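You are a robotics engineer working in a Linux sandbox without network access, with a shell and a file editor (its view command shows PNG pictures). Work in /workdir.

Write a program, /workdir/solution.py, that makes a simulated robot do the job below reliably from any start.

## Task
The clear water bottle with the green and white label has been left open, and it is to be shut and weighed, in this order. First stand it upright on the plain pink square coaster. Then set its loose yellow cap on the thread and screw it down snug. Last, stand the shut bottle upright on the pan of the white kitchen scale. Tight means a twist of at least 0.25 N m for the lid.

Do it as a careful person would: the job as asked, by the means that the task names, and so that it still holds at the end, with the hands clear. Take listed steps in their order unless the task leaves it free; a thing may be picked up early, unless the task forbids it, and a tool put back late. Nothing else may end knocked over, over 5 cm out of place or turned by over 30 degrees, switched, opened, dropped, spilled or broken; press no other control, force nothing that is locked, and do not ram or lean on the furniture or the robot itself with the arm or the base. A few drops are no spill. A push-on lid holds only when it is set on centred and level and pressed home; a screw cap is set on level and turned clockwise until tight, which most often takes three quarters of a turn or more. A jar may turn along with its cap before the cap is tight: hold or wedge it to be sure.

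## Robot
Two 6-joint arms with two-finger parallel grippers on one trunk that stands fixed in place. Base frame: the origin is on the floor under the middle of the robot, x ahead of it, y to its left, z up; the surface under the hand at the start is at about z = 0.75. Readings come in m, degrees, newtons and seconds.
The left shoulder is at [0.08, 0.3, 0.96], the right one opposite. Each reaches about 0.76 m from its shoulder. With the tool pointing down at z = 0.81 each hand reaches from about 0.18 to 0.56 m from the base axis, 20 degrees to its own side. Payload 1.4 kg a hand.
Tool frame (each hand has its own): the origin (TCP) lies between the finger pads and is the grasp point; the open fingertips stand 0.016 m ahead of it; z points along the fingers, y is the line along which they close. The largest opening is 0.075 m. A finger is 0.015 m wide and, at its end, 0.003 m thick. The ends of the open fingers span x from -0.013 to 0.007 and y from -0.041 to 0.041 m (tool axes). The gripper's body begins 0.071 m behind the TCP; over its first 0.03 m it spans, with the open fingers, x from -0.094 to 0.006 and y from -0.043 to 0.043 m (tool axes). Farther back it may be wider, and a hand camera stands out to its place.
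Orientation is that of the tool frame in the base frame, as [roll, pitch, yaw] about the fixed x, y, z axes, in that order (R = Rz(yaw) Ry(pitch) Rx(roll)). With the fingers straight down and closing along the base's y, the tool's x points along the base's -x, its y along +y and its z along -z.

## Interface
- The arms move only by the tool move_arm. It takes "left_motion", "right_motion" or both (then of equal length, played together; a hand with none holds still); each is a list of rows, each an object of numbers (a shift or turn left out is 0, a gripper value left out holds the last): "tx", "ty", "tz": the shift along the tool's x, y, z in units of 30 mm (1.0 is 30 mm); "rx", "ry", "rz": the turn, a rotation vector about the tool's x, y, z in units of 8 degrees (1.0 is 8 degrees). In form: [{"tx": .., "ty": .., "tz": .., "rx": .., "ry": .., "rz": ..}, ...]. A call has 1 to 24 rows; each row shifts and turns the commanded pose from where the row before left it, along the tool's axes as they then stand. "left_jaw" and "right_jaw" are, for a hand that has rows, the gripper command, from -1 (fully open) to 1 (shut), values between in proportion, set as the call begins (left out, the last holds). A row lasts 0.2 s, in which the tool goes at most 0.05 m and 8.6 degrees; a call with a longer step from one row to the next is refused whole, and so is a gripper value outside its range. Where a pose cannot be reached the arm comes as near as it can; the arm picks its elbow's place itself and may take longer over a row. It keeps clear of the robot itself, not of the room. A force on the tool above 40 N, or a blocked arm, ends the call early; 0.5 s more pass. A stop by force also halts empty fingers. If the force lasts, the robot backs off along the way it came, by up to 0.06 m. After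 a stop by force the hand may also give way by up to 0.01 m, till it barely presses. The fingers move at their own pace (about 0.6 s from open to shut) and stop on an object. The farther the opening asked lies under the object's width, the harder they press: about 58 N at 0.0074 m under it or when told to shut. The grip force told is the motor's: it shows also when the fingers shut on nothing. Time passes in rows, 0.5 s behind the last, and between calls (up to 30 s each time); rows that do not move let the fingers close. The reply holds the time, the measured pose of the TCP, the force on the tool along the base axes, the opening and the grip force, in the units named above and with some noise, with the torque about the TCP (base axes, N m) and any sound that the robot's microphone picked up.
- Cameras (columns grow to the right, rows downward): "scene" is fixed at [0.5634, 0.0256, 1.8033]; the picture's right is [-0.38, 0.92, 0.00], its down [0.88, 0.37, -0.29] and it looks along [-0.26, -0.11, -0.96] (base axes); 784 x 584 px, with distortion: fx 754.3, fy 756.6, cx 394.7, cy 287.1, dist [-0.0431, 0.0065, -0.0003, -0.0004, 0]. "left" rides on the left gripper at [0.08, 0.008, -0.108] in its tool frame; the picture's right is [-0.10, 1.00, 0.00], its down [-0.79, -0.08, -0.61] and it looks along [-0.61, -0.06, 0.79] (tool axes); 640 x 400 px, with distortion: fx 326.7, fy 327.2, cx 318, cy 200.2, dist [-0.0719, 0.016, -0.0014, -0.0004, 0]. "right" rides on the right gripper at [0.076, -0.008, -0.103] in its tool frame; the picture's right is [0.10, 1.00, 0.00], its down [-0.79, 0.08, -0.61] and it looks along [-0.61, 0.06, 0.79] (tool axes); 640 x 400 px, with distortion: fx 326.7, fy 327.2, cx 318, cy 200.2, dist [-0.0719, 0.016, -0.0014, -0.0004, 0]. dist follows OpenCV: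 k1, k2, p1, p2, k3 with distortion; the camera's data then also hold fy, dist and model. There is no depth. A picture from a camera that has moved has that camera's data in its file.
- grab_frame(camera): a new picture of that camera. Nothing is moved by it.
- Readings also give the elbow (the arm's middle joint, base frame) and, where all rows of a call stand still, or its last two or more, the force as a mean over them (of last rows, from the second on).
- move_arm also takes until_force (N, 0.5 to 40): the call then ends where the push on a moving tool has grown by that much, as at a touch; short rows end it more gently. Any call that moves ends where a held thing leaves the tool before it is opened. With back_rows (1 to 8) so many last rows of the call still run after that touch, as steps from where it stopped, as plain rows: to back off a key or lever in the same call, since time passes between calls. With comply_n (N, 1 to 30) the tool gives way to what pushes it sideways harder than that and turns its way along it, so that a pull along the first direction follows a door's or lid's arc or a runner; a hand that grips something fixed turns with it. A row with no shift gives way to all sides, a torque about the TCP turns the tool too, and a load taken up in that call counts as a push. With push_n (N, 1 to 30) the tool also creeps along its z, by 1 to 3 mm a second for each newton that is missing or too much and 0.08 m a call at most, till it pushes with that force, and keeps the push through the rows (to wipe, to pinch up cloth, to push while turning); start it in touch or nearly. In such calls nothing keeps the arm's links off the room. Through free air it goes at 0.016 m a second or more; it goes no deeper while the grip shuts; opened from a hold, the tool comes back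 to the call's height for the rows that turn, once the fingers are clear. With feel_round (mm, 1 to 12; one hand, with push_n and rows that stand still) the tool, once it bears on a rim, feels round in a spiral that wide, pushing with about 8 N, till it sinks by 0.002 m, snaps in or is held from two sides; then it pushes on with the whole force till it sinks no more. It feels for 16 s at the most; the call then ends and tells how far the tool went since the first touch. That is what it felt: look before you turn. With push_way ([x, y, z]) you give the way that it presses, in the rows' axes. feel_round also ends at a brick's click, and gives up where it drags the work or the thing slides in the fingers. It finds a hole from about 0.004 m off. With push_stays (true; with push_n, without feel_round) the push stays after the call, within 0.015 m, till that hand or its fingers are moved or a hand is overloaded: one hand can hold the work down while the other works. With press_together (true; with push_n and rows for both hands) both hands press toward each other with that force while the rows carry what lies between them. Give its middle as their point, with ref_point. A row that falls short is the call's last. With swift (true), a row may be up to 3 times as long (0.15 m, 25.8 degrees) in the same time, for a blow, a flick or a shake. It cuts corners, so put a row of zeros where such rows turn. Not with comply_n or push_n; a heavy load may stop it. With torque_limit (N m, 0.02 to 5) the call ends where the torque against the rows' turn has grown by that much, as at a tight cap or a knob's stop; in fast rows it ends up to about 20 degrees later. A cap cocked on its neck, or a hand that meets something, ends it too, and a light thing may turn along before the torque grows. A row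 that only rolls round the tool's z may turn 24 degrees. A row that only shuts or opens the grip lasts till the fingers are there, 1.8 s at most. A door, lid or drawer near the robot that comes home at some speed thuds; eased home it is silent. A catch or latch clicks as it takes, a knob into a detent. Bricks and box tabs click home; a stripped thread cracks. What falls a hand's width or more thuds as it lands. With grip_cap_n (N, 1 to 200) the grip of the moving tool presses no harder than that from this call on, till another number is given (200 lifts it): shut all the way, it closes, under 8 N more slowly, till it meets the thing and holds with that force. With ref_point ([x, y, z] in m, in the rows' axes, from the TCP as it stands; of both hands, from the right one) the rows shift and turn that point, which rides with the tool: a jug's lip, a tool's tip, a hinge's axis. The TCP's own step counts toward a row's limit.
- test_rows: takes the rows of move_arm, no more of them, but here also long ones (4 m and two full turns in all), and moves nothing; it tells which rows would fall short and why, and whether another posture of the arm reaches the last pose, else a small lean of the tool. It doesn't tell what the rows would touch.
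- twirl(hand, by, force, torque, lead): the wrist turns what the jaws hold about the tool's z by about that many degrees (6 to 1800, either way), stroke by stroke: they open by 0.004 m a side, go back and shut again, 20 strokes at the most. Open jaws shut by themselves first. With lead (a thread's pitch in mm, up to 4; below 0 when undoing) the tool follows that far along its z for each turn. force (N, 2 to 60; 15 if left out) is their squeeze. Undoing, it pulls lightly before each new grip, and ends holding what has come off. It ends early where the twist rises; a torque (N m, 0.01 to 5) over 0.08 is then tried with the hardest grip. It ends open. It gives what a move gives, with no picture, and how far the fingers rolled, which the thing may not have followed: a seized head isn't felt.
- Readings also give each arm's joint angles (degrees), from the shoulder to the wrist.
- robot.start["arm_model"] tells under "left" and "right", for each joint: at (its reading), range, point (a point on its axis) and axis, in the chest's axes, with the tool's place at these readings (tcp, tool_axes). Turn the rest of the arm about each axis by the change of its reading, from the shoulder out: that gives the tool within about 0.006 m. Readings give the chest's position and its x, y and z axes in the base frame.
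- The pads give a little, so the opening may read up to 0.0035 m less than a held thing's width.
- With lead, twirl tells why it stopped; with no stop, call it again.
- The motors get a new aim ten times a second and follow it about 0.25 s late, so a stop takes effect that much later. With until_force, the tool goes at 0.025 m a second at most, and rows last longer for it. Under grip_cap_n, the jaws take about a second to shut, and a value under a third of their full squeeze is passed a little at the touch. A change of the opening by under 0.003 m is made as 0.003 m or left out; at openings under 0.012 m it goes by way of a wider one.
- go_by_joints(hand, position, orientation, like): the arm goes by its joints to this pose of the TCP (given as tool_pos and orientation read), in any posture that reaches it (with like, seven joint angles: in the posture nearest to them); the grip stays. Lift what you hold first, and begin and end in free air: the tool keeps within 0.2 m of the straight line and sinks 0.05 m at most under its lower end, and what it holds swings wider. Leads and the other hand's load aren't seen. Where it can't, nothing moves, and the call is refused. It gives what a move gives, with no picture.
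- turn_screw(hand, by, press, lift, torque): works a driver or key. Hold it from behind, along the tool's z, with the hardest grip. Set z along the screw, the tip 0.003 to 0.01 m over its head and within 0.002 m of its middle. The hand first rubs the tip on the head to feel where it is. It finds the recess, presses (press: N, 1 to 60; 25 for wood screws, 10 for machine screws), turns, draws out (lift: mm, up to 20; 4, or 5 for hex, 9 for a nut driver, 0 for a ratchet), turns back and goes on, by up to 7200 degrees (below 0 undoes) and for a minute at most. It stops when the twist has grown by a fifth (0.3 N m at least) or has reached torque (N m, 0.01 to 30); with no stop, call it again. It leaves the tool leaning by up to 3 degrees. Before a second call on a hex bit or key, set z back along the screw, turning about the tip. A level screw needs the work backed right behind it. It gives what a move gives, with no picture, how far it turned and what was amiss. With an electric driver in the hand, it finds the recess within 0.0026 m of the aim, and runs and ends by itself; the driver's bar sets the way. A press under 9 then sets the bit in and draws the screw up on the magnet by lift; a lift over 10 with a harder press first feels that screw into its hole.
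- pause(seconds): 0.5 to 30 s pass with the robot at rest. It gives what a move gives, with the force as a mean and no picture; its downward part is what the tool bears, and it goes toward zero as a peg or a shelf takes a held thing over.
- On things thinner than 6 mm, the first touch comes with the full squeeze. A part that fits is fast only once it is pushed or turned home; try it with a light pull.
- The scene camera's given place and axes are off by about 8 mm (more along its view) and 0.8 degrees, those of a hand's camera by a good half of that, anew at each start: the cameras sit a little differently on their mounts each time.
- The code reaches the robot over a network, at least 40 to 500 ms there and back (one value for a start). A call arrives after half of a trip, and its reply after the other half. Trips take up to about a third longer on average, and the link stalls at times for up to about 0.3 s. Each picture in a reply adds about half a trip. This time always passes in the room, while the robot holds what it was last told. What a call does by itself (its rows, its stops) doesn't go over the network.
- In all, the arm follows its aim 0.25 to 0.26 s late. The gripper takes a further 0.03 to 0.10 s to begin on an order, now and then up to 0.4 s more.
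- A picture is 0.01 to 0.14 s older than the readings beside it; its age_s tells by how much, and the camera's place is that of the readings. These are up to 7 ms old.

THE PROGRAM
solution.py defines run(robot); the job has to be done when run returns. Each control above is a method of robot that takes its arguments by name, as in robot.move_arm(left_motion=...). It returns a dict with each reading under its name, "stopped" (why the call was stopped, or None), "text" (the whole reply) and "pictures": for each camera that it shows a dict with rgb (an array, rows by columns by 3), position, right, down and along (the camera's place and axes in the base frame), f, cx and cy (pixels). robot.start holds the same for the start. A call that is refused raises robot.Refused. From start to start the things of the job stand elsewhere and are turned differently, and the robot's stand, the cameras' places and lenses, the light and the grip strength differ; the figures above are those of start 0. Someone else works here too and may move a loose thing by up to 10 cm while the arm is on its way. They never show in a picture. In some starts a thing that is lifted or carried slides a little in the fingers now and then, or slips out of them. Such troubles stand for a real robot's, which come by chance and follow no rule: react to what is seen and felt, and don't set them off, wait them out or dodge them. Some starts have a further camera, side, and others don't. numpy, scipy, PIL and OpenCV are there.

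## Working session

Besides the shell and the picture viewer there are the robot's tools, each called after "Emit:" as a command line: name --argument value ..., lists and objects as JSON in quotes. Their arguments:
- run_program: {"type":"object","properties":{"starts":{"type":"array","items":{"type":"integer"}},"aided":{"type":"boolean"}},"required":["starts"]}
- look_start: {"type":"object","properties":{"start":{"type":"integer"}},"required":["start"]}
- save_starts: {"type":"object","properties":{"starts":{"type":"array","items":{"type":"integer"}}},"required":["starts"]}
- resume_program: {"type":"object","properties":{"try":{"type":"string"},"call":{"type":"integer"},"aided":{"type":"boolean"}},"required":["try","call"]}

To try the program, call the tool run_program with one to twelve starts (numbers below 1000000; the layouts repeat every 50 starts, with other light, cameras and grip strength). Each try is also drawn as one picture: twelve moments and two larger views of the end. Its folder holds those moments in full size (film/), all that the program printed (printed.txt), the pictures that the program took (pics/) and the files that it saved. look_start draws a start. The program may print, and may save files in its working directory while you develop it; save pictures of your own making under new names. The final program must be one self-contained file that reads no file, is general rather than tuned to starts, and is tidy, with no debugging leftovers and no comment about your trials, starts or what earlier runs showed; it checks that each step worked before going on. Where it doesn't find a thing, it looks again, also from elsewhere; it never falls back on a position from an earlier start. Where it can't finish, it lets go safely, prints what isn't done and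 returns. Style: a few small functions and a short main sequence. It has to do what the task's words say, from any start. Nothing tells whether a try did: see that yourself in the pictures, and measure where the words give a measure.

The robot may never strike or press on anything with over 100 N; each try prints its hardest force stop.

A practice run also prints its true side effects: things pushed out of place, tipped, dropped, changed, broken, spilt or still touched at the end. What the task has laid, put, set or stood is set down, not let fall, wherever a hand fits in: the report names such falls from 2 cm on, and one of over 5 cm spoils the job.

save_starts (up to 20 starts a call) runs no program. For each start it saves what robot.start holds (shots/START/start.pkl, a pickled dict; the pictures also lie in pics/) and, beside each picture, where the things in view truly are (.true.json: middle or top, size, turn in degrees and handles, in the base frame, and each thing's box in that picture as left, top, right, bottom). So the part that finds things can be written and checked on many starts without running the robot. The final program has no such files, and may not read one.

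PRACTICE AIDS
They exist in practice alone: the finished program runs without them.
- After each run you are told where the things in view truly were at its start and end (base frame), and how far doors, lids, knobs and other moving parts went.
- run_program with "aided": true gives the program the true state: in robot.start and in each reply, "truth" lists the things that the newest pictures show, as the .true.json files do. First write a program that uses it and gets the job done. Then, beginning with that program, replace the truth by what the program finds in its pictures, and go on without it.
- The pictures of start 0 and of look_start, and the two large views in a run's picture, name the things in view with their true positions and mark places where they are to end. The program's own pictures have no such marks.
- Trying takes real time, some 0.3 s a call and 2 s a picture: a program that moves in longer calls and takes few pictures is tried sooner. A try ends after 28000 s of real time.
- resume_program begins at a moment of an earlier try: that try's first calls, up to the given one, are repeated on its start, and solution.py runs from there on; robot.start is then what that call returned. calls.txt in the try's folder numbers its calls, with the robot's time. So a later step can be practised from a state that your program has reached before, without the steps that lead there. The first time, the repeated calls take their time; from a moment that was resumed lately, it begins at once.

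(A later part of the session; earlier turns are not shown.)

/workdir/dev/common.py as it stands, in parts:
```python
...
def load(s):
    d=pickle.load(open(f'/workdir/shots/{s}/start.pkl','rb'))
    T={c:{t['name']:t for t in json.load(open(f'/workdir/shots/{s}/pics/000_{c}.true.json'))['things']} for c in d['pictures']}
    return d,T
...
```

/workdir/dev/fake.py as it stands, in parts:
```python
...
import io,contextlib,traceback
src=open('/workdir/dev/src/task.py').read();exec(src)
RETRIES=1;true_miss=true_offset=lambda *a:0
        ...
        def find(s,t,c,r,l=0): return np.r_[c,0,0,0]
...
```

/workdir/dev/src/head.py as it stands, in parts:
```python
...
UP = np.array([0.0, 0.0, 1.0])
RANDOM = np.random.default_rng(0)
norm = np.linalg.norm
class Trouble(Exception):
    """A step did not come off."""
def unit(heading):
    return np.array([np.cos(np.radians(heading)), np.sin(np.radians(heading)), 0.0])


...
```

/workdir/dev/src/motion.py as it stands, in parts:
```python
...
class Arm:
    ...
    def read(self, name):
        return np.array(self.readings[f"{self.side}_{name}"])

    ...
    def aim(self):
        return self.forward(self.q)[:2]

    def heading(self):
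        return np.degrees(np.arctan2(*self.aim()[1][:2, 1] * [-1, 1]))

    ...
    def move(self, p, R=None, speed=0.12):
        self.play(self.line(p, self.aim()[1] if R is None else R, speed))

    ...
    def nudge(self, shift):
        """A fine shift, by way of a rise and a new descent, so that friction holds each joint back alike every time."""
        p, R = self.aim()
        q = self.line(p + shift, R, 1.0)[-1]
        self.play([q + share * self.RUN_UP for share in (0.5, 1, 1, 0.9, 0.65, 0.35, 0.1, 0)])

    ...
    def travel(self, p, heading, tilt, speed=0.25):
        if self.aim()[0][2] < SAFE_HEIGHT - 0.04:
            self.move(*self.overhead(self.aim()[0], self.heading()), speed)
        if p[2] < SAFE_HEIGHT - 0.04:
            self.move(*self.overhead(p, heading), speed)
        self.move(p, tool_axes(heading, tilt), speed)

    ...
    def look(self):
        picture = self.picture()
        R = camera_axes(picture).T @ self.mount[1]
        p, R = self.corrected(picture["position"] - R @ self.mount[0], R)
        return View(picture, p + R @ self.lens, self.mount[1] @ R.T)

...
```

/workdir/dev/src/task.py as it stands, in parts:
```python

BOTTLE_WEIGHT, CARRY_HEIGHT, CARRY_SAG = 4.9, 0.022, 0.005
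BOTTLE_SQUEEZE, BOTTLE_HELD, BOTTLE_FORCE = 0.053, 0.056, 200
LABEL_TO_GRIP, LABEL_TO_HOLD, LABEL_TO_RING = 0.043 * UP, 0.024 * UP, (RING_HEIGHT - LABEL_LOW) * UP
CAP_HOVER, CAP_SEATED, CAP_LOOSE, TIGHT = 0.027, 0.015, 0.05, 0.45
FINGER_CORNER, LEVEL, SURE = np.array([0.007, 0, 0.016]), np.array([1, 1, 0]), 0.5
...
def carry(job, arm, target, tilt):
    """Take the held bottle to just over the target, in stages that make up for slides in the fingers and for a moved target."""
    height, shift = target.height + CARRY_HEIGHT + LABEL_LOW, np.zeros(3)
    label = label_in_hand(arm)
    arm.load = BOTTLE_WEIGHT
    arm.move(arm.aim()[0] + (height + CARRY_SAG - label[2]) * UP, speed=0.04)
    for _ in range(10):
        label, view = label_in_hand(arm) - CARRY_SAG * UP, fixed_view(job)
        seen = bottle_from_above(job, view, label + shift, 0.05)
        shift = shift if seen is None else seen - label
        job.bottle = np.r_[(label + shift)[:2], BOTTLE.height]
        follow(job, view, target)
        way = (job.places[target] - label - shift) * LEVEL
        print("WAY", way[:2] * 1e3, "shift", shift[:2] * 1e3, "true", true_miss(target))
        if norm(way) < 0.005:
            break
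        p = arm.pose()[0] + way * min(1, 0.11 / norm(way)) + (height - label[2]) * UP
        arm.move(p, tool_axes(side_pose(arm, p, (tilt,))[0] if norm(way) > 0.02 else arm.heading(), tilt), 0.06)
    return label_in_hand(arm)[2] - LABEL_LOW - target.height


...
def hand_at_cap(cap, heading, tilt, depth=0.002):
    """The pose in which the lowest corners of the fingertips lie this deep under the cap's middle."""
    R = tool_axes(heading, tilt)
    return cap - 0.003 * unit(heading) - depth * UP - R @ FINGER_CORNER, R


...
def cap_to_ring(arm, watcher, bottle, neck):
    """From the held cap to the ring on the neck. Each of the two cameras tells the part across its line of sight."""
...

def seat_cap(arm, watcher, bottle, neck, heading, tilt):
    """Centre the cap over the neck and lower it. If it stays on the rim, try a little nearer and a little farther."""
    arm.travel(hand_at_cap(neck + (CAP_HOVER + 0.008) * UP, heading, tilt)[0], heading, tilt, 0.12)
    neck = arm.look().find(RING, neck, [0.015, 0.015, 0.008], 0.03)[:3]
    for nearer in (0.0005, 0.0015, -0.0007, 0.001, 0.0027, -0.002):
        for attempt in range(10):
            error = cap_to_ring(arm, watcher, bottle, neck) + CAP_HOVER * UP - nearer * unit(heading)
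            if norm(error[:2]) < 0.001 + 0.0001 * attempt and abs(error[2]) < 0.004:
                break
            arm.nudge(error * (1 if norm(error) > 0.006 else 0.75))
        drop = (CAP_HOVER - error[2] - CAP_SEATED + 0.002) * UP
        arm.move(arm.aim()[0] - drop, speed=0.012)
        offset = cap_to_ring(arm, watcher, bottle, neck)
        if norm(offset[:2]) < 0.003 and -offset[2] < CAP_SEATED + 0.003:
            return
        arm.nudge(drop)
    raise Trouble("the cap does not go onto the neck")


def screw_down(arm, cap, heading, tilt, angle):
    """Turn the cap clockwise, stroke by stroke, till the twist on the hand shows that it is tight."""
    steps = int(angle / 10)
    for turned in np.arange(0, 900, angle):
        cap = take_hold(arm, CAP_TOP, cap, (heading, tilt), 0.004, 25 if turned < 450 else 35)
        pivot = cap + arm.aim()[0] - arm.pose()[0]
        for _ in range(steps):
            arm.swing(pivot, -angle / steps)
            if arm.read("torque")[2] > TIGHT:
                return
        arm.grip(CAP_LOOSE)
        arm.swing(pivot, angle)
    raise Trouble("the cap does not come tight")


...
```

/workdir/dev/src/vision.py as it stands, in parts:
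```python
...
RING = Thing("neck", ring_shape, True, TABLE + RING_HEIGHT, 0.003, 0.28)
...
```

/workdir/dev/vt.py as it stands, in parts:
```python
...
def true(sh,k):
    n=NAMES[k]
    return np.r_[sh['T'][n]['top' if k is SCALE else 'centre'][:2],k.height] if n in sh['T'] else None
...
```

```bash
cd /workdir/dev; cat src/vision.py; cat src/debug.py; cat mk.sh build.sh seat.py rep.py; ls /workdir; ls /workdir/tries 2>/dev/null | tail -20
```

```text
# Outlines: each shape lists groups of (colour channel, probes inside an edge, probes outside it).

def arc(radius, z, start, end, count):
    angles = np.radians(np.linspace(start, end, count))
    return np.c_[radius * np.cos(angles), radius * np.sin(angles), z + 0 * angles]


def across(points, sine):
    """Outward directions at points of a level circle, square to a view that looks down by that sine."""
    normals = points[:, :1] * [sine, 0, -np.sqrt(1 - sine ** 2)] + points * [0, abs(sine), 0]
    return normals / norm(normals, axis=1)[:, None]


def cap_shape(width, sine, channel="yellow"):
    low = -np.sign(sine) * CAP_HALF
    near, far = arc(CAP_RADIUS, low, -80, 80, 12), arc(CAP_RADIUS - CAP_ROUND, -low, 100, 260, 12)
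    flip = [1, 1, 1] if sine > 0 else [-1, 1, -1]
    edges = [(points, across(points, sine) * flip) for points in (near, far)]
    edges += [(np.linspace([0, s * CAP_RADIUS, -0.8 * CAP_HALF], [0, s * CAP_RADIUS, 0.6 * CAP_HALF], 6), np.array([0, s, 0])) for s in (-1, 1)]
    return [(channel, points - width * out, points + width * out) for points, out in edges]


def shaded_cap_shape(width, sine):
    """In the hand's shadow the cap turns brown, but it still lacks blue."""
    return cap_shape(width, sine, "amber")


def cap_top_shape(width, sine):
    """The cap without its lower edge, which merges with the ring once it is on the bottle."""
    return shaded_cap_shape(width, sine)[1:]


def cap_skirt_shape(width, sine):
    """The lower edge of the cap and the foot of its sides, which the finger before it does not hide."""
    edge, inset = arc(CAP_RADIUS, -CAP_HALF, -80, 50, 10), min(width, 0.002)
    side = lambda radius, top: np.linspace([0, radius, -0.8 * CAP_HALF], [0, radius, top * CAP_HALF], 6)
    sides = [("amber", side(s * (RING_RADIUS - inset), top), side(s * (RING_RADIUS + width), top)) for s, top in ((-1, 0.3), (1, -0.2))]
    return sides + [("yellow", edge + inset * UP, edge - width * UP)]


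def ring_shape(width, sine):
    """The yellow ring under the neck: the lower edge of its near side, and its two ends."""
    band = arc(RING_RADIUS, 0, -75, 75, 11)
    ends = np.vstack([arc(RING_RADIUS, 0, -105, -75, 3), arc(RING_RADIUS, 0, 75, 105, 3)])
    wide, inset = np.sign(ends) * [0, 1, 0], min(width, 0.0015)
    return [("amber", band - (RING_HALF - inset) * UP, band - (RING_HALF + width) * UP), ("amber", ends - inset * wide, ends + width * wide)]


def mouth_shape(width, sine):
    """The ring as it shows from above, around the open neck."""
    band = arc(0.015, 0, 0, 345, 24)
    return [("yellow", band, band + (width + 0.0015) * across(band, sine)), ("yellow", band, 0.3 * band)]


def flanks(beyond, low, high):
    """Points along both sides of the bottle's body, or somewhat beyond them."""
    return np.vstack([np.linspace([0.003, y, low], [0.003, y, high], 7) for y in (BODY_RADIUS + beyond, -BODY_RADIUS - beyond)])


def label_shape(width, sine):
    """The green band at the foot of the label and the line at its top, which show even in the hand's shadow."""
    edge, line = arc(BODY_RADIUS, 0, -70, 70, 12), arc(BODY_RADIUS, LABEL_HIGH - LABEL_LOW, -70, 70, 12)
    beside = (max(width, 0.002) + 0.001) * UP
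    return [("ink", edge + min(width, 0.003) * UP, edge - width * UP),
            ("green", flanks(-width, 0.0015, 0.004), flanks(width, 0.0015, 0.004)),
            ("ink", np.vstack([line, line]), np.vstack([line - beside, line + beside]))]


def bottle_shape(width, sine):
    """The label and the ring under the neck, about the label's foot."""
    rise = (RING_HEIGHT - LABEL_LOW) * UP
    ring = [(channel, inner + rise, outer + rise) for channel, inner, outer in ring_shape(width, sine)]
    return label_shape(width, sine) + ring


def axis_shape(width, sine):
    """The bottle with the sides of its label as edges of any colour, which tell its lean best."""
    sides = [flanks(step * width, 0.004, 0.045) for step in (0, 0, -1.5, 1.5)]
    foot, _, *upper = bottle_shape(width, sine)
    return [foot, ("edge", np.vstack(sides[:2]), np.vstack(sides[2:])), *upper]


def box_edges(half_x, half_y, corner, width):
    along = np.linspace(-1, 1, 7)[:, None]
    edges = [(s * half_x * np.eye(3)[0] + along * [0, half_y - corner, 0], s * np.eye(3)[0]) for s in (-1, 1)]
    edges += [(s * half_y * np.eye(3)[1] + along * [half_x - corner, 0, 0], s * np.eye(3)[1]) for s in (-1, 1)]
    return [("pale", points - width * out, points + width * out) for points, out in edges]


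def coaster_shape(width, sine):
    return box_edges(0.045, 0.045, 0.008, width)


def scale_shape(width, sine):
    """The outline of the white top and the dark button at the display's end, about the middle of the pan."""
    button, pan = np.array([-0.086, -0.055, 0]), np.array([0.018, 0, 0])
    groups = box_edges(0.11, 0.085, 0.025, width) + [("dark", button + arc(0.006, 0, 0, 315, 8), button + arc(0.016, 0, 0, 315, 8))]
    return [(channel, inner - pan, outer - pan) for channel, inner, outer in groups]


def finger_shape(width, sine):
    """Inner and outer edge of each open fingertip, in the tool's axes."""
    groups = []
    for s in (-1, 1):
        inner = np.linspace([0.002, s * 0.0378, 0.016], [-0.009, s * 0.0378, 0.016], 8)
        outer = np.linspace([0.007, s * 0.0412, 0.01], [0.007, s * 0.0441, -0.007], 8)
        out = np.array([0, s * width, 0])
        groups += [("dark", inner + out, inner - out), ("dark", outer - out, outer + out)]
    return groups


Thing = namedtuple("Thing", "name shape is_round height probe least_score")
BOTTLE = Thing("bottle", bottle_shape, True, TABLE + LABEL_LOW, 0.006, 0.24)
AXIS = Thing("bottle's axis", axis_shape, True, None, 0.006, 0.26)
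LABEL = Thing("label", label_shape, True, TABLE + LABEL_LOW, 0.004, 0.3)
RING = Thing("neck", ring_shape, True, TABLE + RING_HEIGHT, 0.003, 0.28)
MOUTH = Thing("mouth", mouth_shape, True, None, 0.003, 0.28)
CAP = Thing("cap", cap_shape, True, TABLE + CAP_HALF, 0.006, 0.35)
CAP_NEAR = Thing("cap at the fingers", shaded_cap_shape, True, None, 0.006, 0.4)
CAP_TOP = Thing("cap on the bottle", cap_top_shape, True, None, 0.004, 0.48)
CAP_SKIRT = Thing("cap in the hand", cap_skirt_shape, True, None, 0.003, 0.3)
COASTER = Thing("coaster", coaster_shape, False, TABLE + 0.002, 0.01, 0.25)
SCALE = Thing("scale", scale_shape, False, TABLE + 0.018, 0.016, 0.25)
FINGERS = Thing("fingertips", finger_shape, False, 0.0, 0.004, 0.35)


class View:
    """A picture as colour contrasts, in which outlines are matched."""

    def __init__(self, picture, position, axes):
        K = np.array([[picture["f"], 0, picture["cx"]], [0, picture.get("fy", picture["f"]), picture["cy"]], [0, 0, 1]])
        rgb = cv2.undistort(np.float32(picture["rgb"]), K, np.array(picture.get("dist", [0] * 5), float))
        r, g, b = cv2.split(rgb)
        r *= np.clip(1.24 / np.median((r + 1) / (g + 1)), 1, 1.15)  # wood and wall are warm: take out a green cast
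        total = r + g + b + 60
        self.channels = {"yellow": (g - b - np.maximum(0.7 * (r - g), 2.5 * (g - r))) / total / 0.11,
                         "amber": (np.minimum(g, r) - b) / (g + b + 20) / 0.2,
                         "green": (g - r) / total / 0.1,
                         "pale": np.minimum(np.minimum(r, g), b) / (np.maximum(np.maximum(r, g), b) + 100) / 0.15,
                         "dark": -np.log(total) / 0.6,
                         "edge": np.sqrt(norm(cv2.Sobel(np.log(rgb + 20), -1, 1, 0), axis=2)) / 0.4}
        self.channels["ink"] = self.channels["green"] + 0.5 * self.channels["dark"]
        self.position, self.project, self.focal = position, K @ axes, picture["f"]

    def blurred(self, channel, blur):
        if (channel, blur) not in self.channels:
            self.channels[channel, blur] = cv2.GaussianBlur(self.channels[channel], (0, 0), blur)
        return self.channels[channel, blur]

    def score(self, thing, poses, width):
        """How well the outline fits at each pose; round things are turned to face the camera."""
        rays = poses[:, :3] - self.position
        yaw = np.arctan2(-rays[:, 1], -rays[:, 0]) if thing.is_round else poses[:, 3]
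        up = np.c_[poses[:, 4:], np.ones(len(poses))]
        up /= norm(up, axis=1)[:, None]
        side = np.cross(up, np.c_[np.cos(yaw), np.sin(yaw), 0 * yaw])
        side /= norm(side, axis=1)[:, None]
        frames = np.float32(self.project @ np.stack([np.cross(side, up), side, up, rays], axis=2))
        middle = rays.mean(axis=0)
        blur = round(max(0.8, 0.45 * width * self.focal / norm(middle)) * 3) / 3
        marks = []
        for channel, inner, outer in thing.shape(width, -middle[2] / norm(middle)):
            points = np.float32(np.c_[np.vstack([inner, outer]), np.ones(2 * len(inner))])
            u, v, depth = (frames.reshape(-1, 4) @ points.T).reshape(len(poses), 3, -1).transpose(1, 0, 2)
            depth = np.maximum(depth, 1e-3)
            values = cv2.remap(self.blurred(channel, blur), u / depth, v / depth, cv2.INTER_LINEAR, borderValue=np.nan)
            contrast = np.nan_to_num(np.subtract(*np.hsplit(values, 2)))
            marks.append((contrast / (0.6 + np.abs(contrast))).mean(axis=1))
        return 0.6 * np.mean(marks, axis=0) + 0.4 * np.min(marks, axis=0)

    def refine(self, thing, pose, spread, bounds, probe):
        """Cross-entropy search around a pose, with ever finer probes."""
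        finest = 2 * norm(pose[:3] - self.position) / self.focal
        poses = pose + spread * RANDOM.normal(size=(400, 6))
        for width in np.r_[np.geomspace(max(0.8 * probe, finest), finest, 10), [finest] * 10]:
            poses = np.clip(poses, *bounds)
            best = poses[np.argsort(-self.score(thing, poses, width))[:50]]
            pose = best.mean(axis=0)
            poses = pose + RANDOM.normal(size=(400, 50)) @ (best - pose) / 5.5
        return self.score(thing, pose[None], finest)[0], pose

    def search(self, thing, centre, reach, bounds, probe):
        """Refine the few most promising of many random poses."""
        poses = np.clip(centre + RANDOM.uniform(-1, 1, (60000, 6)) * reach, *bounds)
        scores = np.concatenate([self.score(thing, part, probe) for part in np.split(poses, 6)])
        spread = np.minimum(reach / [3, 3, 3, 3, 1, 1], [probe] * 3 + [0.15, 8 * probe, 8 * probe])
        for _ in range(3):
            pose = poses[scores.argmax()]
            scores[norm(poses[:, :3] - pose[:3], axis=1) < reach[0] / 8] = -1
            yield self.refine(thing, pose, spread, bounds, probe)

    def match(self, thing, centre, reach, lean):
        """Score and pose of the best fit within reach of the centre and leaning by no more than lean."""
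        centre, reach = np.r_[centre, 0, 0, 0], np.r_[reach * np.ones(3), 2 * np.pi * (thing in (COASTER, SCALE)), lean, lean]
        bounds = centre - reach, centre + reach
        fits = list(self.search(thing, centre, reach * [1, 1, 1, 0.5, 0.3, 0.3], bounds, thing.probe))
        pose = max(fits, key=lambda fit: fit[0])[1]
        fits += self.search(thing, pose, np.minimum(reach, [0.015, 0.015, 0.01, 0.1, 0.08, 0.08]), bounds, thing.probe / 2.5)
        return max(fits, key=lambda fit: fit[0])

    def find(self, thing, centre, reach, lean=0.15):
        score, pose = self.match(thing, centre, reach, lean)
        if score < thing.least_score:
            raise Trouble(f"the {thing.name} is not where it was expected")
        return pose


import pickle,sys,traceback
np.set_printoptions(precision=1,suppress=True,linewidth=200)
LOG=[];IMS=[];STATE={'T':{}};MOVES=[]
NAMES={"bottle's axis":'water bottle','mouth':'water bottle','cap at the fingers':'lid','cap':'lid','cap on the bottle':'lid','cap in the hand':'lid','bottle':'water bottle','label':'water bottle','neck':'water bottle','coaster':'pink pulp coaster','scale':'kitchen scale pan'}
def true_offset(arm):
    T=STATE['T']
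    if 'lid' in T and 'water bottle' in T: return turn([0,0,-np.radians(arm.heading())])@(np.array(T['water bottle']['centre'])+.0925*UP-T['lid']['centre'])*1e3,T['lid']['tilt'],T['water bottle']['tilt']
def _wrap():
    vi,vm,snd,run0=View.__init__,View.match,Arm.send,run
    def init(self,picture,*a):
        vi(self,picture,*a);self.pic=picture;self.args=a;self.cam=STATE.get('cam','')
    def match(self,thing,centre,reach,lean):
        s,pose=vm(self,thing,centre,reach,lean);T=STATE['T'];t=T.get(NAMES.get(thing.name));fn=sys._getframe(1)
        while fn.f_code.co_name in('find','sight','match'): fn=fn.f_back
        err=''
        if t:
            c=np.array(t.get('centre') or t['top'],float)+UP*{"bottle's axis":-.045,'bottle':-.045,'label':-.045,'neck':.0925,'mouth':.0945}.get(thing.name,0);err=f"err{(pose[:3]-c)*1e3} tilt {t.get('tilt')}"
        print(f"{len(LOG):3d} {self.cam[:2]} {fn.f_code.co_name} {thing.name} {s:.2f} d{(pose[:3]-centre)*1e3} lean{np.degrees(pose[4:])} {err}")
        pic=dict(self.pic);pic['png']=cv2.imencode('.png',pic.pop('rgb'))[1]
        LOG.append(dict(pic=pic,args=self.args,cam=self.cam,fn=fn.f_code.co_name,thing=thing.name,centre=centre,reach=reach,lean=lean,score=s,pose=pose,T=dict(T),rd=STATE.get('rd')))
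        IMS.append(draw(self,thing,pose,f"{len(LOG)-1} {self.cam[:2]} {thing.name} {s:.2f}",160))
        return s,pose
    def send(self,rows,**o):
        try: snd(self,rows,**o)
        finally:
            STATE['rd']={k:v for k,v in self.readings.items() if k not in('pictures','arm_model','truth')}
            for t in self.readings.get('truth',[]): STATE['T'][t['name']]=t
            qm=None
            MOVES.append(dict(side=self.side,q=self.q,qm=qm,lead=self.lead,load=self.load,J=self.forward(self.q)[2],rd=STATE['rd'],o=o,T=dict(STATE['T']),fn=[f.name for f in traceback.extract_stack()[-6:-1]]))
            if self.load or 'grip_cap_n' in o or MOVES[-1]['fn'][-2]=='swing': print('    ',self.side[0],'t%.0f'%self.readings['time_s'],'lag',(self.pose()[0]-self.aim()[0])*1e3,np.degrees(rotvec(self.pose()[1]@self.aim()[1].T)),'gap %.1f'%(self.read('finger_gap')*1e3),'tz',self.read('torque')[2],[(n[:3],STATE['T'][n]['centre'][2],STATE['T'][n].get('tilt'),STATE['T'][n].get('yaw')) for n in('water bottle','lid') if n in STATE['T']])
            extra=[l for l in self.readings['text'].split('\n') if any(w in l.lower() for w in('sound','heard','thud','click','crack','short'))]
            if extra: print('TEXT',extra)
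    class Proxy:
        def __init__(s,r): s.r=r
        def __getattr__(s,n): return getattr(s.r,n)
        def grab_frame(s,camera):
            d=s.r.grab_frame(camera=camera);STATE['cam']=camera
            for t in d.get('truth',[]): STATE['T'][t['name']]=t
            return d
    def run1(robot):
        for t in robot.start.get('truth',[]): STATE['T'][t['name']]=t
        try: run0(Proxy(robot))
        except Exception: print(traceback.format_exc()[-700:])
        pickle.dump(dict(log=LOG,moves=MOVES),open('log.pkl','wb'));sheet(IMS,10,'fits.png');print(' '*TAIL+'.')
    View.__init__,View.match,Arm.send=init,match,send
    return run1
TAIL=2100
run=_wrap()
RETRIES=3
def true_miss(target):
    T=STATE['T'];t=T.get(NAMES[target.name])
    if t and 'water bottle' in T: return (np.array(t.get('centre') or t['top'])-T['water bottle']['centre'])[:2]*1e3
bash /workdir/dev/build.sh head.py vision.py motion.py task.py draw.py debug.py
cd /workdir/dev/src; cat "$@" > /workdir/solution.py; python3 -m py_compile /workdir/solution.py
import sys,glob,re,numpy as np
np.set_printoptions(precision=1,suppress=True,linewidth=200)
for pre in sys.argv[1:]:
  for d in sorted(glob.glob(f'/workdir/runs/{pre}*')):
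    t=open(d+'/printed.txt').read();prev=None;tilt=None
    for l in t.split('\n'):
        if l.startswith('PLAN'): tilt=l.split()[3]
        if l.startswith('OFFSET') and 'true (' in l:
            n=[float(x) for x in re.findall(r'-?\d+\.?\d*',l.replace('float64',''))]
            b,tr=np.array(n[3:6]),np.array(n[6:9])
            if b[2]>-22.5 and prev is not None and prev[0][2]<-22.5: print(d[-12:].split('/')[-1].replace('_start','s'),tilt,'pre',prev[0][:2],prev[1][:2],'post',b,tr[:2],'OK' if b[2]>-18 else 'FAIL')
            prev=b,tr
"""rep.py prefix... : short report of runs"""
import sys,glob,re,pickle,numpy as np
np.set_printoptions(precision=1,suppress=True,linewidth=200)
for pre in sys.argv[1:]:
  for d in sorted(glob.glob(f'/workdir/runs/{pre}*')):
    t=open(d+'/printed.txt').read();t=re.sub(r' +',' ',t).replace('[ ','[').replace(' ]',']').replace('np.float64','')
    L=t.split('\n');print('==',d.split('/')[-1])
    n=0;last=''
    for l in L:
        m=re.match(r' ?(\d+) (le|ri|sc|si) ',l)
        if m: n=m.group(1);last=l
        if l.startswith(('Trouble','Not done','Traceback','  File','TEXT')) or 'Error' in l: print(f'  @{n}',l[:170]);
        elif l.startswith(('MISS','PLAN','SLIDE','NOTE')): print(f'  @{n}',re.sub(r'(\.\d)\d+',r'\1',l)[:120])
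    off=[l for l in L if l.startswith('OFFSET')];print('  offsets',len(off),[l[l.index('both')+5:].replace('true (array(','T').replace(', ',' ') for l in off[-2:]],'regrips',sum(l.startswith('REGRIP') for l in L))
    try: D=pickle.load(open(d+'/log.pkl','rb'))
    except Exception as e: print('no log');continue
    M=D['moves'];sw=[m for m in M if m['fn'][-2]=='swing' and m['rd']['left_finger_gap']<.04]
    print('  tz',' '.join('%d'%round(m['rd']['left_torque'][2]*100) for m in sw))
    print('  max tilt',max([m['T'].get('water bottle',{}).get('tilt') or 0 for m in M]),'lid',max([m['T'].get('lid',{}).get('tilt') or 0 for m in M]),'time',M[-1]['rd']['time_s'])
    lo={}
    for e in D['log']:
        k=e['fn'][:6]+':'+e['thing'].replace('cap on the bottle','top').replace('cap in the hand','skirt')[:5];lo[k]=min(lo.get(k,9),e['score'])
    print('  low',' '.join(f'{k}={v*100:.0f}' for k,v in lo.items() if v<.42))
__pycache__
dev
pics
runs
shots
solution.py
start0
summ.py
```

```bash
cd /workdir; python3 dev/seat.py 029 030 031 032; ls runs | tail -12
```

```text
029s0 30 pre [-0.6 -0.1] [0. 0.] post [ -0.4  -0.2 -13.9] [-0.  1.] OK
029s1 30 pre [-0.5 -0.3] [-1.  -0.2] post [ -0.2  -0.1 -13.9] [-0.2  1. ] OK
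029s18 30 pre [0.7 0.2] [1.  0.1] post [  0.5  -0.2 -16.2] [0. 0.] OK
029s3 30 pre [0.5 0.7] [0. 1.] post [  0.1  -0.1 -14.4] [0. 1.] OK
029s4 45 pre [0.6 0.4] [0. 0.] post [ -0.1   0.1 -14.4] [0. 0.] OK
029s5 30 pre [-0.3 -1. ] [ 0.2 -1. ] post [ -2.4  -0.8 -20.9] [-2.  -0.4] FAIL
029s5 30 pre [-2.2 -0.9] [-2.  -0.4] post [ -4.   -0.3 -20.8] [-4.1  0.3] FAIL
029s5 30 pre [ 2.3 -0.5] [2.  0.4] post [  0.9  -0.4 -20.9] [1.  0.2] FAIL
029s5 30 pre [-0.4  0.4] [-1.2  0.8] post [ -2.    0.2 -20.6] [-2.1  0.6] FAIL
029s5 30 pre [-3.6  0.4] [-3.3  1.4] post [ -4.6   0.5 -20.7] [-4.3  1.3] FAIL
029s5 30 pre [ 2.4 -0.4] [2.  0.4] post [  0.8  -0.9 -17.2] [ 1.2 -0.8] OK
030s11 30 pre [ 0.5 -0.3] [-0. -1.] post [ -0.    0.3 -15.9] [-0. -1.] OK
030s12 30 pre [0.9 0.3] [-6.   0.1] post [ -5.9   0.7 -20.7] [-9.   0.2] FAIL
030s12 30 pre [ 1.5 -0.3] [-5.  -0.9] post [ -0.6  -0.  -20.6] [-8.   0.2] FAIL
030s12 30 pre [-0.5 -0.1] [-7.   0.2] post [ -7.9   0.6 -20.3] [-10.    1.2] FAIL
030s12 30 pre [ 1.3 -0.2] [-6.  -0.9] post [ -5.7  -0.5 -19.7] [-9.   0.2] FAIL
030s12 30 pre [ 2.  -0.3] [-4.   0.1] post [ -6.3  -0.2 -20.2] [-9.   0.2] FAIL
030s12 30 pre [-2.1 -0. ] [-8.  -0.8] post [-10.5   0.6 -20.4] [-13.    1.3] FAIL
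030s12 30 pre [0.2 0.2] [-7.   0.2] post [ -6.2   0.4 -20.2] [-9.   0.2] FAIL
030s12 30 pre [2.2 0.4] [-6.   1.2] post [ -5.7   0.8 -20. ] [-9.   1.2] FAIL
030s12 30 pre [-0.3 -0.7] [-7.   0.2] post [ -7.8  -0.1 -20.3] [-12.    0.3] FAIL
030s12 30 pre [0.6 0.9] [-4.   1.1] post [ -3.2   0.9 -20. ] [-7.   0.2] FAIL
030s12 30 pre [ 2.2 -0. ] [-5.   0.1] post [ -8.    1.  -19.8] [-9.   1.2] FAIL
030s12 30 pre [-2.3  0.1] [-3.   0.1] post [ -0.8  -0.  -19.8] [-6.   0.2] FAIL
030s12 30 pre [0.2 0.3] [-7.   0.2] post [ -2.    1.  -21.9] [-10.    0.3] FAIL
030s12 30 pre [ 1.7 -0.2] [-4.   0.1] post [ -1.8   0.6 -21.5] [-9.   0.2] FAIL
030s12 30 pre [-0.2  0.4] [-6.   0.2] post [ -7.1   1.  -20.5] [-10.    1.3] FAIL
030s12 30 pre [0.5 0.5] [-5.   1.1] post [ -2.5   0.5 -21.1] [-10.    0.3] FAIL
030s12 30 pre [2.5 0.2] [-4.   0.1] post [ -1.1   0.9 -21.3] [-9.   1.2] FAIL
030s12 30 pre [-1.9  0.1] [-8.   0.2] post [ -5.6   0.7 -21.5] [-13.    0.3] FAIL
030s14 30 pre [-0.  -0.6] [ 0.2 -1. ] post [ -1.3  -0.4 -21.3] [-2.  -0.3] FAIL
030s14 30 pre [0.8 0.3] [1.  0.2] post [  0.2   0.4 -14.3] [-0.2  1. ] OK
030s15 30 pre [1.4 0.7] [1.  0.1] post [ -0.6   0.  -15.9] [0. 0.] OK
030s16 30 pre [-0.5  0.1] [0. 0.] post [ -0.4   0.2 -14.2] [-1.   0.1] OK
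030s7 30 pre [1.2 0.1] [0. 0.] post [ -0.8   0.1 -21.1] [-2.1  0.8] FAIL
030s7 30 pre [0.9 0.1] [1.  0.1] post [  0.3  -0.  -14.2] [-0.1  1. ] OK
030s8 30 pre [ 0.1 -0.3] [-1.  -0.1] post [ -0.8  -1.1 -21.5] [-3.  -0.2] FAIL
030s8 30 pre [ 1.6 -1. ] [ 1.1 -0.9] post [ -0.6   0.3 -16.6] [-2.  -0.1] OK
032s10 30 pre [ 1.4 -0.4] [2.  0.3] post [ -0.   -0.  -13.6] [0. 0.] OK
032s12 30 pre [ 1.3 -0.8] [ 1. -1.] post [  1.6  -0.2 -19.7] [-3.   0.1] FAIL
032s12 30 pre [2.2 0.3] [ 2. -0.] post [  2.9   0.2 -20. ] [-1.  1.] FAIL
032s12 30 pre [-1.3  0.1] [-1.  0.] post [ -0.7   0.5 -21.2] [-6.   0.1] FAIL
032s12 30 pre [ 0.5 -0.7] [ 2. -1.] post [  1.5  -0.2 -20. ] [-3.   0.1] FAIL
032s12 30 pre [ 1.6 -0.1] [ 2. -0.] post [  3.7  -0.3 -19.8] [-2.  1.] FAIL
032s12 30 pre [-1.6 -0. ] [-1.  0.] post [ -0.9   0.2 -20.8] [-4.   0.1] FAIL
032s12 30 pre [ 0.9 -0.3] [ 1. -0.] post [  1.3   0.  -13.5] [0. 1.] OK
032s17 30 pre [-0.1 -0.3] [0. 0.] post [ -1.8  -1.3 -20.6] [-1.9 -1.2] FAIL
032s17 30 pre [1.2 0.5] [1.  0.1] post [  0.1  -0.4 -13.9] [ 0.1 -1. ] OK
032s37 30 pre [ 0.1 -0.8] [-0.2 -1. ] post [ -0.1  -1.  -14.3] [0.2 1. ] OK
032s7 30 pre [0.4 0.1] [0. 0.] post [  0.3   0.2 -16.3] [-0.1  1. ] OK
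032s9 30 pre [0.6 0.7] [1.1 0.9] post [ -0.1   1.3 -20.4] [-3.9  2.2] FAIL
032s9 30 pre [ 2.  -0.4] [ 3.  -0.2] post [  1.3   0.  -20.6] [-1.9  1.1] FAIL
032s9 30 pre [-0.5  0.8] [0.1 1. ] post [ -0.    0.3 -13.7] [0. 0.] OK
030_start15
030_start16
030_start7
030_start8
031_start10
031_start16
032_start10
032_start12
032_start17
032_start37
032_start7
032_start9
```

```bash
cd /workdir; cat > dev/desc.py <<'EOF'
import sys,glob,pickle,numpy as np
from scipy.spatial.transform import Rotation
np.set_printoptions(precision=1,suppress=True,linewidth=220)
for pre in sys.argv[1:]:
  for d in sorted(glob.glob(f'/workdir/runs/{pre}*')):
    D=pickle.load(open(d+'/log.pkl','rb'));L=D['log']
    E=[e for e in L if e['fn']=='cap_to_ring' and e['thing']=='neck']
    print(d[-12:])
    prev=None
    for e in E:
        rd=e['rd'];R=Rotation.from_euler('xyz',rd['left_orientation'],degrees=True).as_matrix();p=np.array(rd['left_tool_pos'])
        h=np.arctan2(*(R[:2,1]*[-1,1]));M=Rotation.from_euler('z',-h).as_matrix()
        T=e['T'];cur=dict(p=p,R=R,lid=np.array(T['lid']['centre']),b=np.array(T['water bottle']['centre']),lt=T['lid']['tilt'],bt=T['water bottle']['tilt'],q=np.array(rd['left_joint angles']),f=np.array(rd['left_wrist_force']))
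        if prev and (cur['p']-prev['p'])[2]<-0.004 and prev['lid'][2]<0.982:
            print(' dp',M@(cur['p']-prev['p'])*1e3,'dR',np.degrees(M@Rotation.from_matrix(R@prev['R'].T).as_rotvec()),'dlid',M@(cur['lid']-prev['lid'])*1e3,'z',cur['lid'][2],'db',M@(cur['b']-prev['b'])*1e3,'lt',prev['lt'],cur['lt'],'bt',cur['bt'],'df',M@(cur['f']-prev['f']))
        prev=cur
EOF
python3 dev/desc.py 032 029_start5 030_start7 030_start8 030_start14
```

```text
/032_start10
 dp [  0.    0.6 -11.6] dR [-0.3  0.1 -0.1] dlid [  0.   0. -12.] z 0.965 db [-2.  -0.3  0. ] lt 1 0 bt 0 df [ 5.  -0.5  1.6]
/032_start12
 dp [ 7.4 -2.1 -4.7] dR [-0.3 -1.7  0.1] dlid [ 7.9 -2.3 -4. ] z 0.971 db [ 4.  -1.2  1. ] lt 0 2 bt 2 df [ 2.8 -0.3  3.8]
 dp [ 6.3 -0.2 -5.6] dR [-0.3 -1.5  0.1] dlid [ 6.  -1.2 -6. ] z 0.971 db [ 3.  -0.1  1. ] lt 0 2 bt 2 df [3.6 0.2 3.9]
 dp [ 8.3 -1.1 -7.5] dR [-0.5 -2.3 -0.1] dlid [ 9.  -1.3 -7. ] z 0.973 db [ 4.  -1.1  1. ] lt 0 2 bt 2 df [3.2 0.1 4.5]
 dp [ 7.7 -1.8 -6.3] dR [-0.4 -1.8  0. ] dlid [ 8.9 -2.3 -6. ] z 0.971 db [ 4.  -1.1  1. ] lt 0 2 bt 2 df [ 1.8 -1.4  2.6]
 dp [ 7.9 -1.6 -7.7] dR [-0.6 -2.1 -0.1] dlid [ 8.9 -2.3 -7. ] z 0.972 db [ 5.  -1.2  1. ] lt 0 2 bt 3 df [ 3.1 -0.1  3.8]
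 dp [ 5.9 -0.4 -5.8] dR [-0.3 -1.5 -0.1] dlid [ 6.  -0.2 -5. ] z 0.972 db [ 3.  -0.1  1. ] lt 0 1 bt 2 df [0.3 0.4 3.5]
 dp [  0.4   0.1 -12.1] dR [0. 0. 0.] dlid [  1.  -0. -12.] z 0.965 db [0. 1. 0.] lt 0 0 bt 0 df [ 0.1 -0.   0.2]
/032_start17
 dp [ 0.8  0.2 -7.7] dR [-0.5 -0.5 -0.3] dlid [ 1.9  1.2 -7. ] z 0.971 db [0. 0. 0.] lt 0 0 bt 0 df [0.1 0.2 1.2]
 dp [ -0.7   1.1 -11.7] dR [ 0.3  0.2 -0.3] dlid [  0.9   1.1 -12. ] z 0.965 db [0. 0. 0.] lt 3 0 bt 0 df [ 0.9  0.1 -1.1]
/032_start37
 dp [  0.6  -0.7 -13.5] dR [-0.2 -0.2  0. ] dlid [  0.8  -1.2 -13. ] z 0.965 db [1.2 0.8 0. ] lt 1 0 bt 0 df [2.4 1.  3.6]
s/032_start7
 dp [-0.9  1.1 -4.3] dR [-0.3  0.1 -0.2] dlid [-1.1  0.9 -4. ] z 0.976 db [0. 0. 0.] lt 3 3 bt 0 df [-4.2  3.2 -0.8]
 dp [  1.   -0.2 -10.3] dR [0.1 0.1 0.1] dlid [  2.    0.2 -10. ] z 0.966 db [1.9 1.2 0. ] lt 3 2 bt 0 df [ 4.6 -4.2  1.7]
s/032_start9
 dp [ 8.8 -3.2 -5.1] dR [-0.9 -2.2 -0. ] dlid [ 8.9 -2.5 -5. ] z 0.972 db [ 3.9 -1.2  1. ] lt 2 2 bt 2 df [ 2.6 -0.8  4.6]
 dp [ 6.7 -2.6 -5.2] dR [-0.7 -1.7  0.1] dlid [ 7.9 -2.5 -4. ] z 0.972 db [ 2.9 -1.2  1. ] lt 0 2 bt 2 df [ 4.  -3.3  6. ]
 dp [ -0.1   0.6 -14.3] dR [ 0.1  0.1 -0.1] dlid [  0.1   1.  -14. ] z 0.965 db [0. 0. 0.] lt 0 0 bt 0 df [ 1.  -1.4  2.8]
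s/029_start5
 dp [ 1.2 -0.6 -6.2] dR [-0.3 -1.  -0. ] dlid [ 2.1 -0.7 -7. ] z 0.971 db [0. 0. 0.] lt 1 0 bt 0 df [ 5.1 -2.1  2.4]
 dp [ 1.4 -0.7 -9.2] dR [-0.5 -0.6 -0. ] dlid [ 2.1 -0.7 -9. ] z 0.971 db [0. 0. 0.] lt 1 0 bt 0 df [ 5.1 -2.1  3.7]
 dp [ 2.2  0.3 -5.2] dR [-0.5 -0.9  0.1] dlid [ 2.   0.3 -6. ] z 0.971 db [1.  0.2 0. ] lt 1 0 bt 0 df [ 5.2 -2.5  1.8]
 dp [ 1.   0.1 -5.3] dR [-0.5 -0.9  0.1] dlid [ 1.   0.2 -6. ] z 0.971 db [0. 0. 0.] lt 1 1 bt 0 df [12.  -6.4  6.1]
 dp [ 0.5 -0.7 -6.1] dR [-0.5 -1.  -0. ] dlid [ 1.   0.2 -6. ] z 0.971 db [0. 0. 0.] lt 2 1 bt 0 df [ 1.5 -1.   0.8]
 dp [ 1.5  0.8 -9.1] dR [-0.4 -0.4  0. ] dlid [ 0.8  1.2 -9. ] z 0.968 db [0. 0. 0.] lt 2 2 bt 0 df [-0.1 -0.3 -1.1]
s/030_start7
 dp [ 4.  -1.5 -7.3] dR [-0.7 -1.2 -0.2] dlid [ 4.2 -1.5 -7. ] z 0.972 db [ 2.1 -0.8  1. ] lt 1 1 bt 1 df [ 4.5 -2.4  5.1]
 dp [  1.1   0.1 -11.8] dR [-0.1 -0.1 -0.3] dlid [  1.    0.1 -12. ] z 0.965 db [-0.1  1.   1. ] lt 2 1 bt 1 df [ 3.9 -3.3  1.2]
s/030_start8
 dp [ 5.1  0.4 -5.7] dR [-0.3 -1.5 -0. ] dlid [ 5.   0.4 -6. ] z 0.972 db [3.  0.2 1. ] lt 1 2 bt 1 df [ 1.7 -0.7  3.6]
 dp [ 3.8 -0.7 -9.7] dR [-0.6 -0.9 -0.3] dlid [  4.1  -0.7 -10. ] z 0.967 db [1.  0.1 1. ] lt 0 1 bt 1 df [ 0.4  0.6 -0.5]
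/030_start14
 dp [ 1.9 -0.9 -8. ] dR [-0.4 -0.8 -0.3] dlid [ 2.1 -0.7 -8. ] z 0.972 db [0. 0. 0.] lt 1 1 bt 0 df [ 5.3 -2.4  4.3]
 dp [  0.9   0.1 -14.7] dR [-0.3  0.1 -0.3] dlid [  1.    0.1 -15. ] z 0.965 db [-0.1  1.   0. ] lt 1 1 bt 1 df [11.4 -5.5  5.9]
```

```bash
cd /workdir; ls shots | wc -l; ls shots/5 shots/5/pics 2>/dev/null; python3 - <<'EOF'
import json,glob
f=sorted(glob.glob('/workdir/shots/5/**/*scene*.true.json',recursive=True))
print(f)
print(open(f[0]).read()[:1800])
EOF
```

```text
40
shots/5:
pics
start.pkl

shots/5/pics:
000_left.json
000_left.png
000_left.true.json
000_right.json
000_right.png
000_right.true.json
000_scene.json
000_scene.png
000_scene.true.json
['/workdir/shots/5/pics/000_scene.true.json']
{"time_s": 0.0, "things": [{"name": "water bottle", "centre": [0.558, -0.057, 0.856], "size": [0.064, 0.064, 0.213], "yaw": 160.0, "tilt": 0, "foot_top_z": [0.75, 0.963], "box": [405, 384, 456, 435]}, {"name": "pink pulp coaster", "centre": [0.464, 0.061, 0.751], "size": [0.09, 0.09, 0.002], "yaw": 50.0, "tilt": 0, "foot_top_z": [0.75, 0.752], "box": [438, 289, 513, 363]}, {"name": "kitchen scale pan", "top": [0.543, -0.25, 0.768], "size": [0.146, 0.14], "yaw": -90.0}, {"name": "kitchen scale tare button", "centre": [0.439, -0.305, 0.769], "handles": [[0.439, -0.305, 0.771]], "moves": "slides", "axis": [0.0, 0.0, -1.0], "now": -0.0, "shut_open": [0.0, 0.002]}, {"name": "kitchen scale", "centre": [0.525, -0.25, 0.759], "size": [0.17, 0.22, 0.018], "yaw": -90.0, "tilt": 0, "foot_top_z": [0.75, 0.768], "box": [232, 353, 373, 534]}, {"name": "lid", "centre": [0.525, 0.22, 0.756], "size": [0.032, 0.032, 0.013], "yaw": -90.0, "tilt": 0, "foot_top_z": [0.75, 0.763], "box": [577, 313, 601, 335]}, {"name": "pink cards in an open sleeve", "centre": [0.42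, -0.5, 0.751], "size": [0.116, 0.174, 0.003], "yaw": -90.0, "tilt": 0, "foot_top_z": [0.75, 0.753], "box": [59, 374, 168, 509]}, {"name": "rough cream art board", "centre": [0.655, 0.31, 0.751], "size": [0.121, 0.136, 0.002], "yaw": -88.0, "tilt": 0, "foot_top_z": [0.75, 0.752], "box": [623, 325, 737, 442]}, {"name": "sponge", "centre": [0.65, 0.165, 0.766], "corners": [[0.699, 0.187, 0.753], [0.611, 0.202, 0.753], [0.601, 0.143, 0.767], [0.689, 0.128, 0.779]], "top_z": 0.782, "box": [562, 379, 624, 453]}, {"name": "blank art board", "centre": [0.66, 0.46, 0.751], "size": [0.121, 0.136, 0.002], "yaw": -92.0, "tilt": 0, "foot_top_z": [0.75, 0.752], "box": [714, 294, 798, 405]}, {"name": "blue wave gift box lid", "centre": [0.64, -
```

```bash
cd /workdir; python3 - <<'EOF'
import json,glob,numpy as np
def seg(p,a,b):
    t=np.clip((p-a)@(b-a)/((b-a)@(b-a)),0,1);return np.linalg.norm(p-a-t*(b-a))
def pts(t):
    if 'corners' in t:
        c=np.array(t['corners'])[:,:2];return np.vstack([np.linspace(c[i],c[(i+1)%4],15) for i in range(4)]),t['top_z']
    if 'foot_top_z' not in t: return None,0
    s=np.array(t['size'][:2])/2;y=np.radians(t.get('yaw') or 0);R=np.array([[np.cos(y),-np.sin(y)],[np.sin(y),np.cos(y)]])
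    c=np.array([[1,1],[1,-1],[-1,-1],[-1,1]])*s@R.T+t['centre'][:2]
    return np.vstack([np.linspace(c[i],c[(i+1)%4],15) for i in range(4)]),t['foot_top_z'][1]
for s in range(40):
    T={t['name']:t for t in json.load(open(f'shots/{s}/pics/000_scene.true.json'))['things']}
    b=np.array(T['water bottle']['centre'][:2]);c=np.array([t for n,t in T.items() if 'coaster' in n and 'pink' in n][0]['centre'][:2]);p=np.array(T['kitchen scale pan']['top'][:2])
    out=[]
    for n,t in T.items():
        if n=='water bottle' or ('coaster' in n and 'pink' in n): continue
        P,z=pts(t)
        if P is None: continue
        d1=min(seg(q,b,c) for q in P)-.032;d2=min(seg(q,c,p) for q in P)-.032
        if d1<.03 and z>.756: out.append(f'A {n} {d1*1e3:.0f} h{(z-.75)*1e3:.0f}')
        if d2<.03 and z>.756 and n not in('kitchen scale','lid'): out.append(f'B {n} {d2*1e3:.0f} h{(z-.75)*1e3:.0f}')
    if out: print(s,out)
EOF
```

```text
2 ['A lid 16 h13']
9 ['A lid 26 h13']
15 ['A sponge 27 h32']
18 ['A sponge 7 h32']
27 ['A sponge 12 h32']
36 ['A sponge 28 h32']
```

```bash
cd /workdir/dev; mkdir -p old/src6; cp src/*.py old/src6/; python3 - <<'EOF'
import re
p='src/task.py';t=open(p).read()
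t=t.replace("4.9, 0.022, 0.005","4.9, 0.017, 0.005").replace("0.053, 0.056, 200","0.053, 0.056, 55")
t=t.replace("else arm.heading(), tilt), 0.06)","else arm.heading(), tilt), 0.025)")
a=t.index("def seat_cap");b=t.index("def screw_down")
t=t[:a]+'''def seat_cap(arm, watcher, bottle, neck, heading, tilt):
    """Centre the cap over the neck and lower it. If it stays on the rim, make up for its drift on the way down, and try again."""
    arm.travel(hand_at_cap(neck + (CAP_HOVER + 0.008) * UP, heading, tilt)[0], heading, tilt, 0.12)
    neck = arm.look().find(RING, neck, [0.015, 0.015, 0.008], 0.03)[:3]
    drifts = [-0.0007 * unit(heading)]
    for descent in range(10):
        lead = (np.mean(drifts, axis=0) + 0.0001 * descent * RANDOM.normal(size=3)) * LEVEL + CAP_HOVER * UP
        for attempt in range(12):
            above = cap_to_ring(arm, watcher, bottle, neck)
            error = above + lead
            if norm(error[:2]) < 0.0007 + 0.0001 * attempt and abs(error[2]) < 0.004:
                break
            arm.nudge(error * (1 if norm(error) > 0.006 else 0.75))
        drop = (CAP_HOVER - error[2] - CAP_SEATED + 0.002) * UP
        arm.move(arm.aim()[0] - drop, speed=0.012)
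        below = cap_to_ring(arm, watcher, bottle, neck)
        if norm(below[:2]) < 0.003 and -below[2] < CAP_SEATED + 0.003:
            return
        drifts.append(np.clip(below - above, -0.0025, 0.0025))
        arm.nudge(drop)
    raise Trouble("the cap does not go onto the neck")


'''+t[b:]
open(p,'w').write(t)
EOF
bash mk.sh; python3 fake.py 0.015 2>&1 | tail -5
```

```text
jitter 0.015
```

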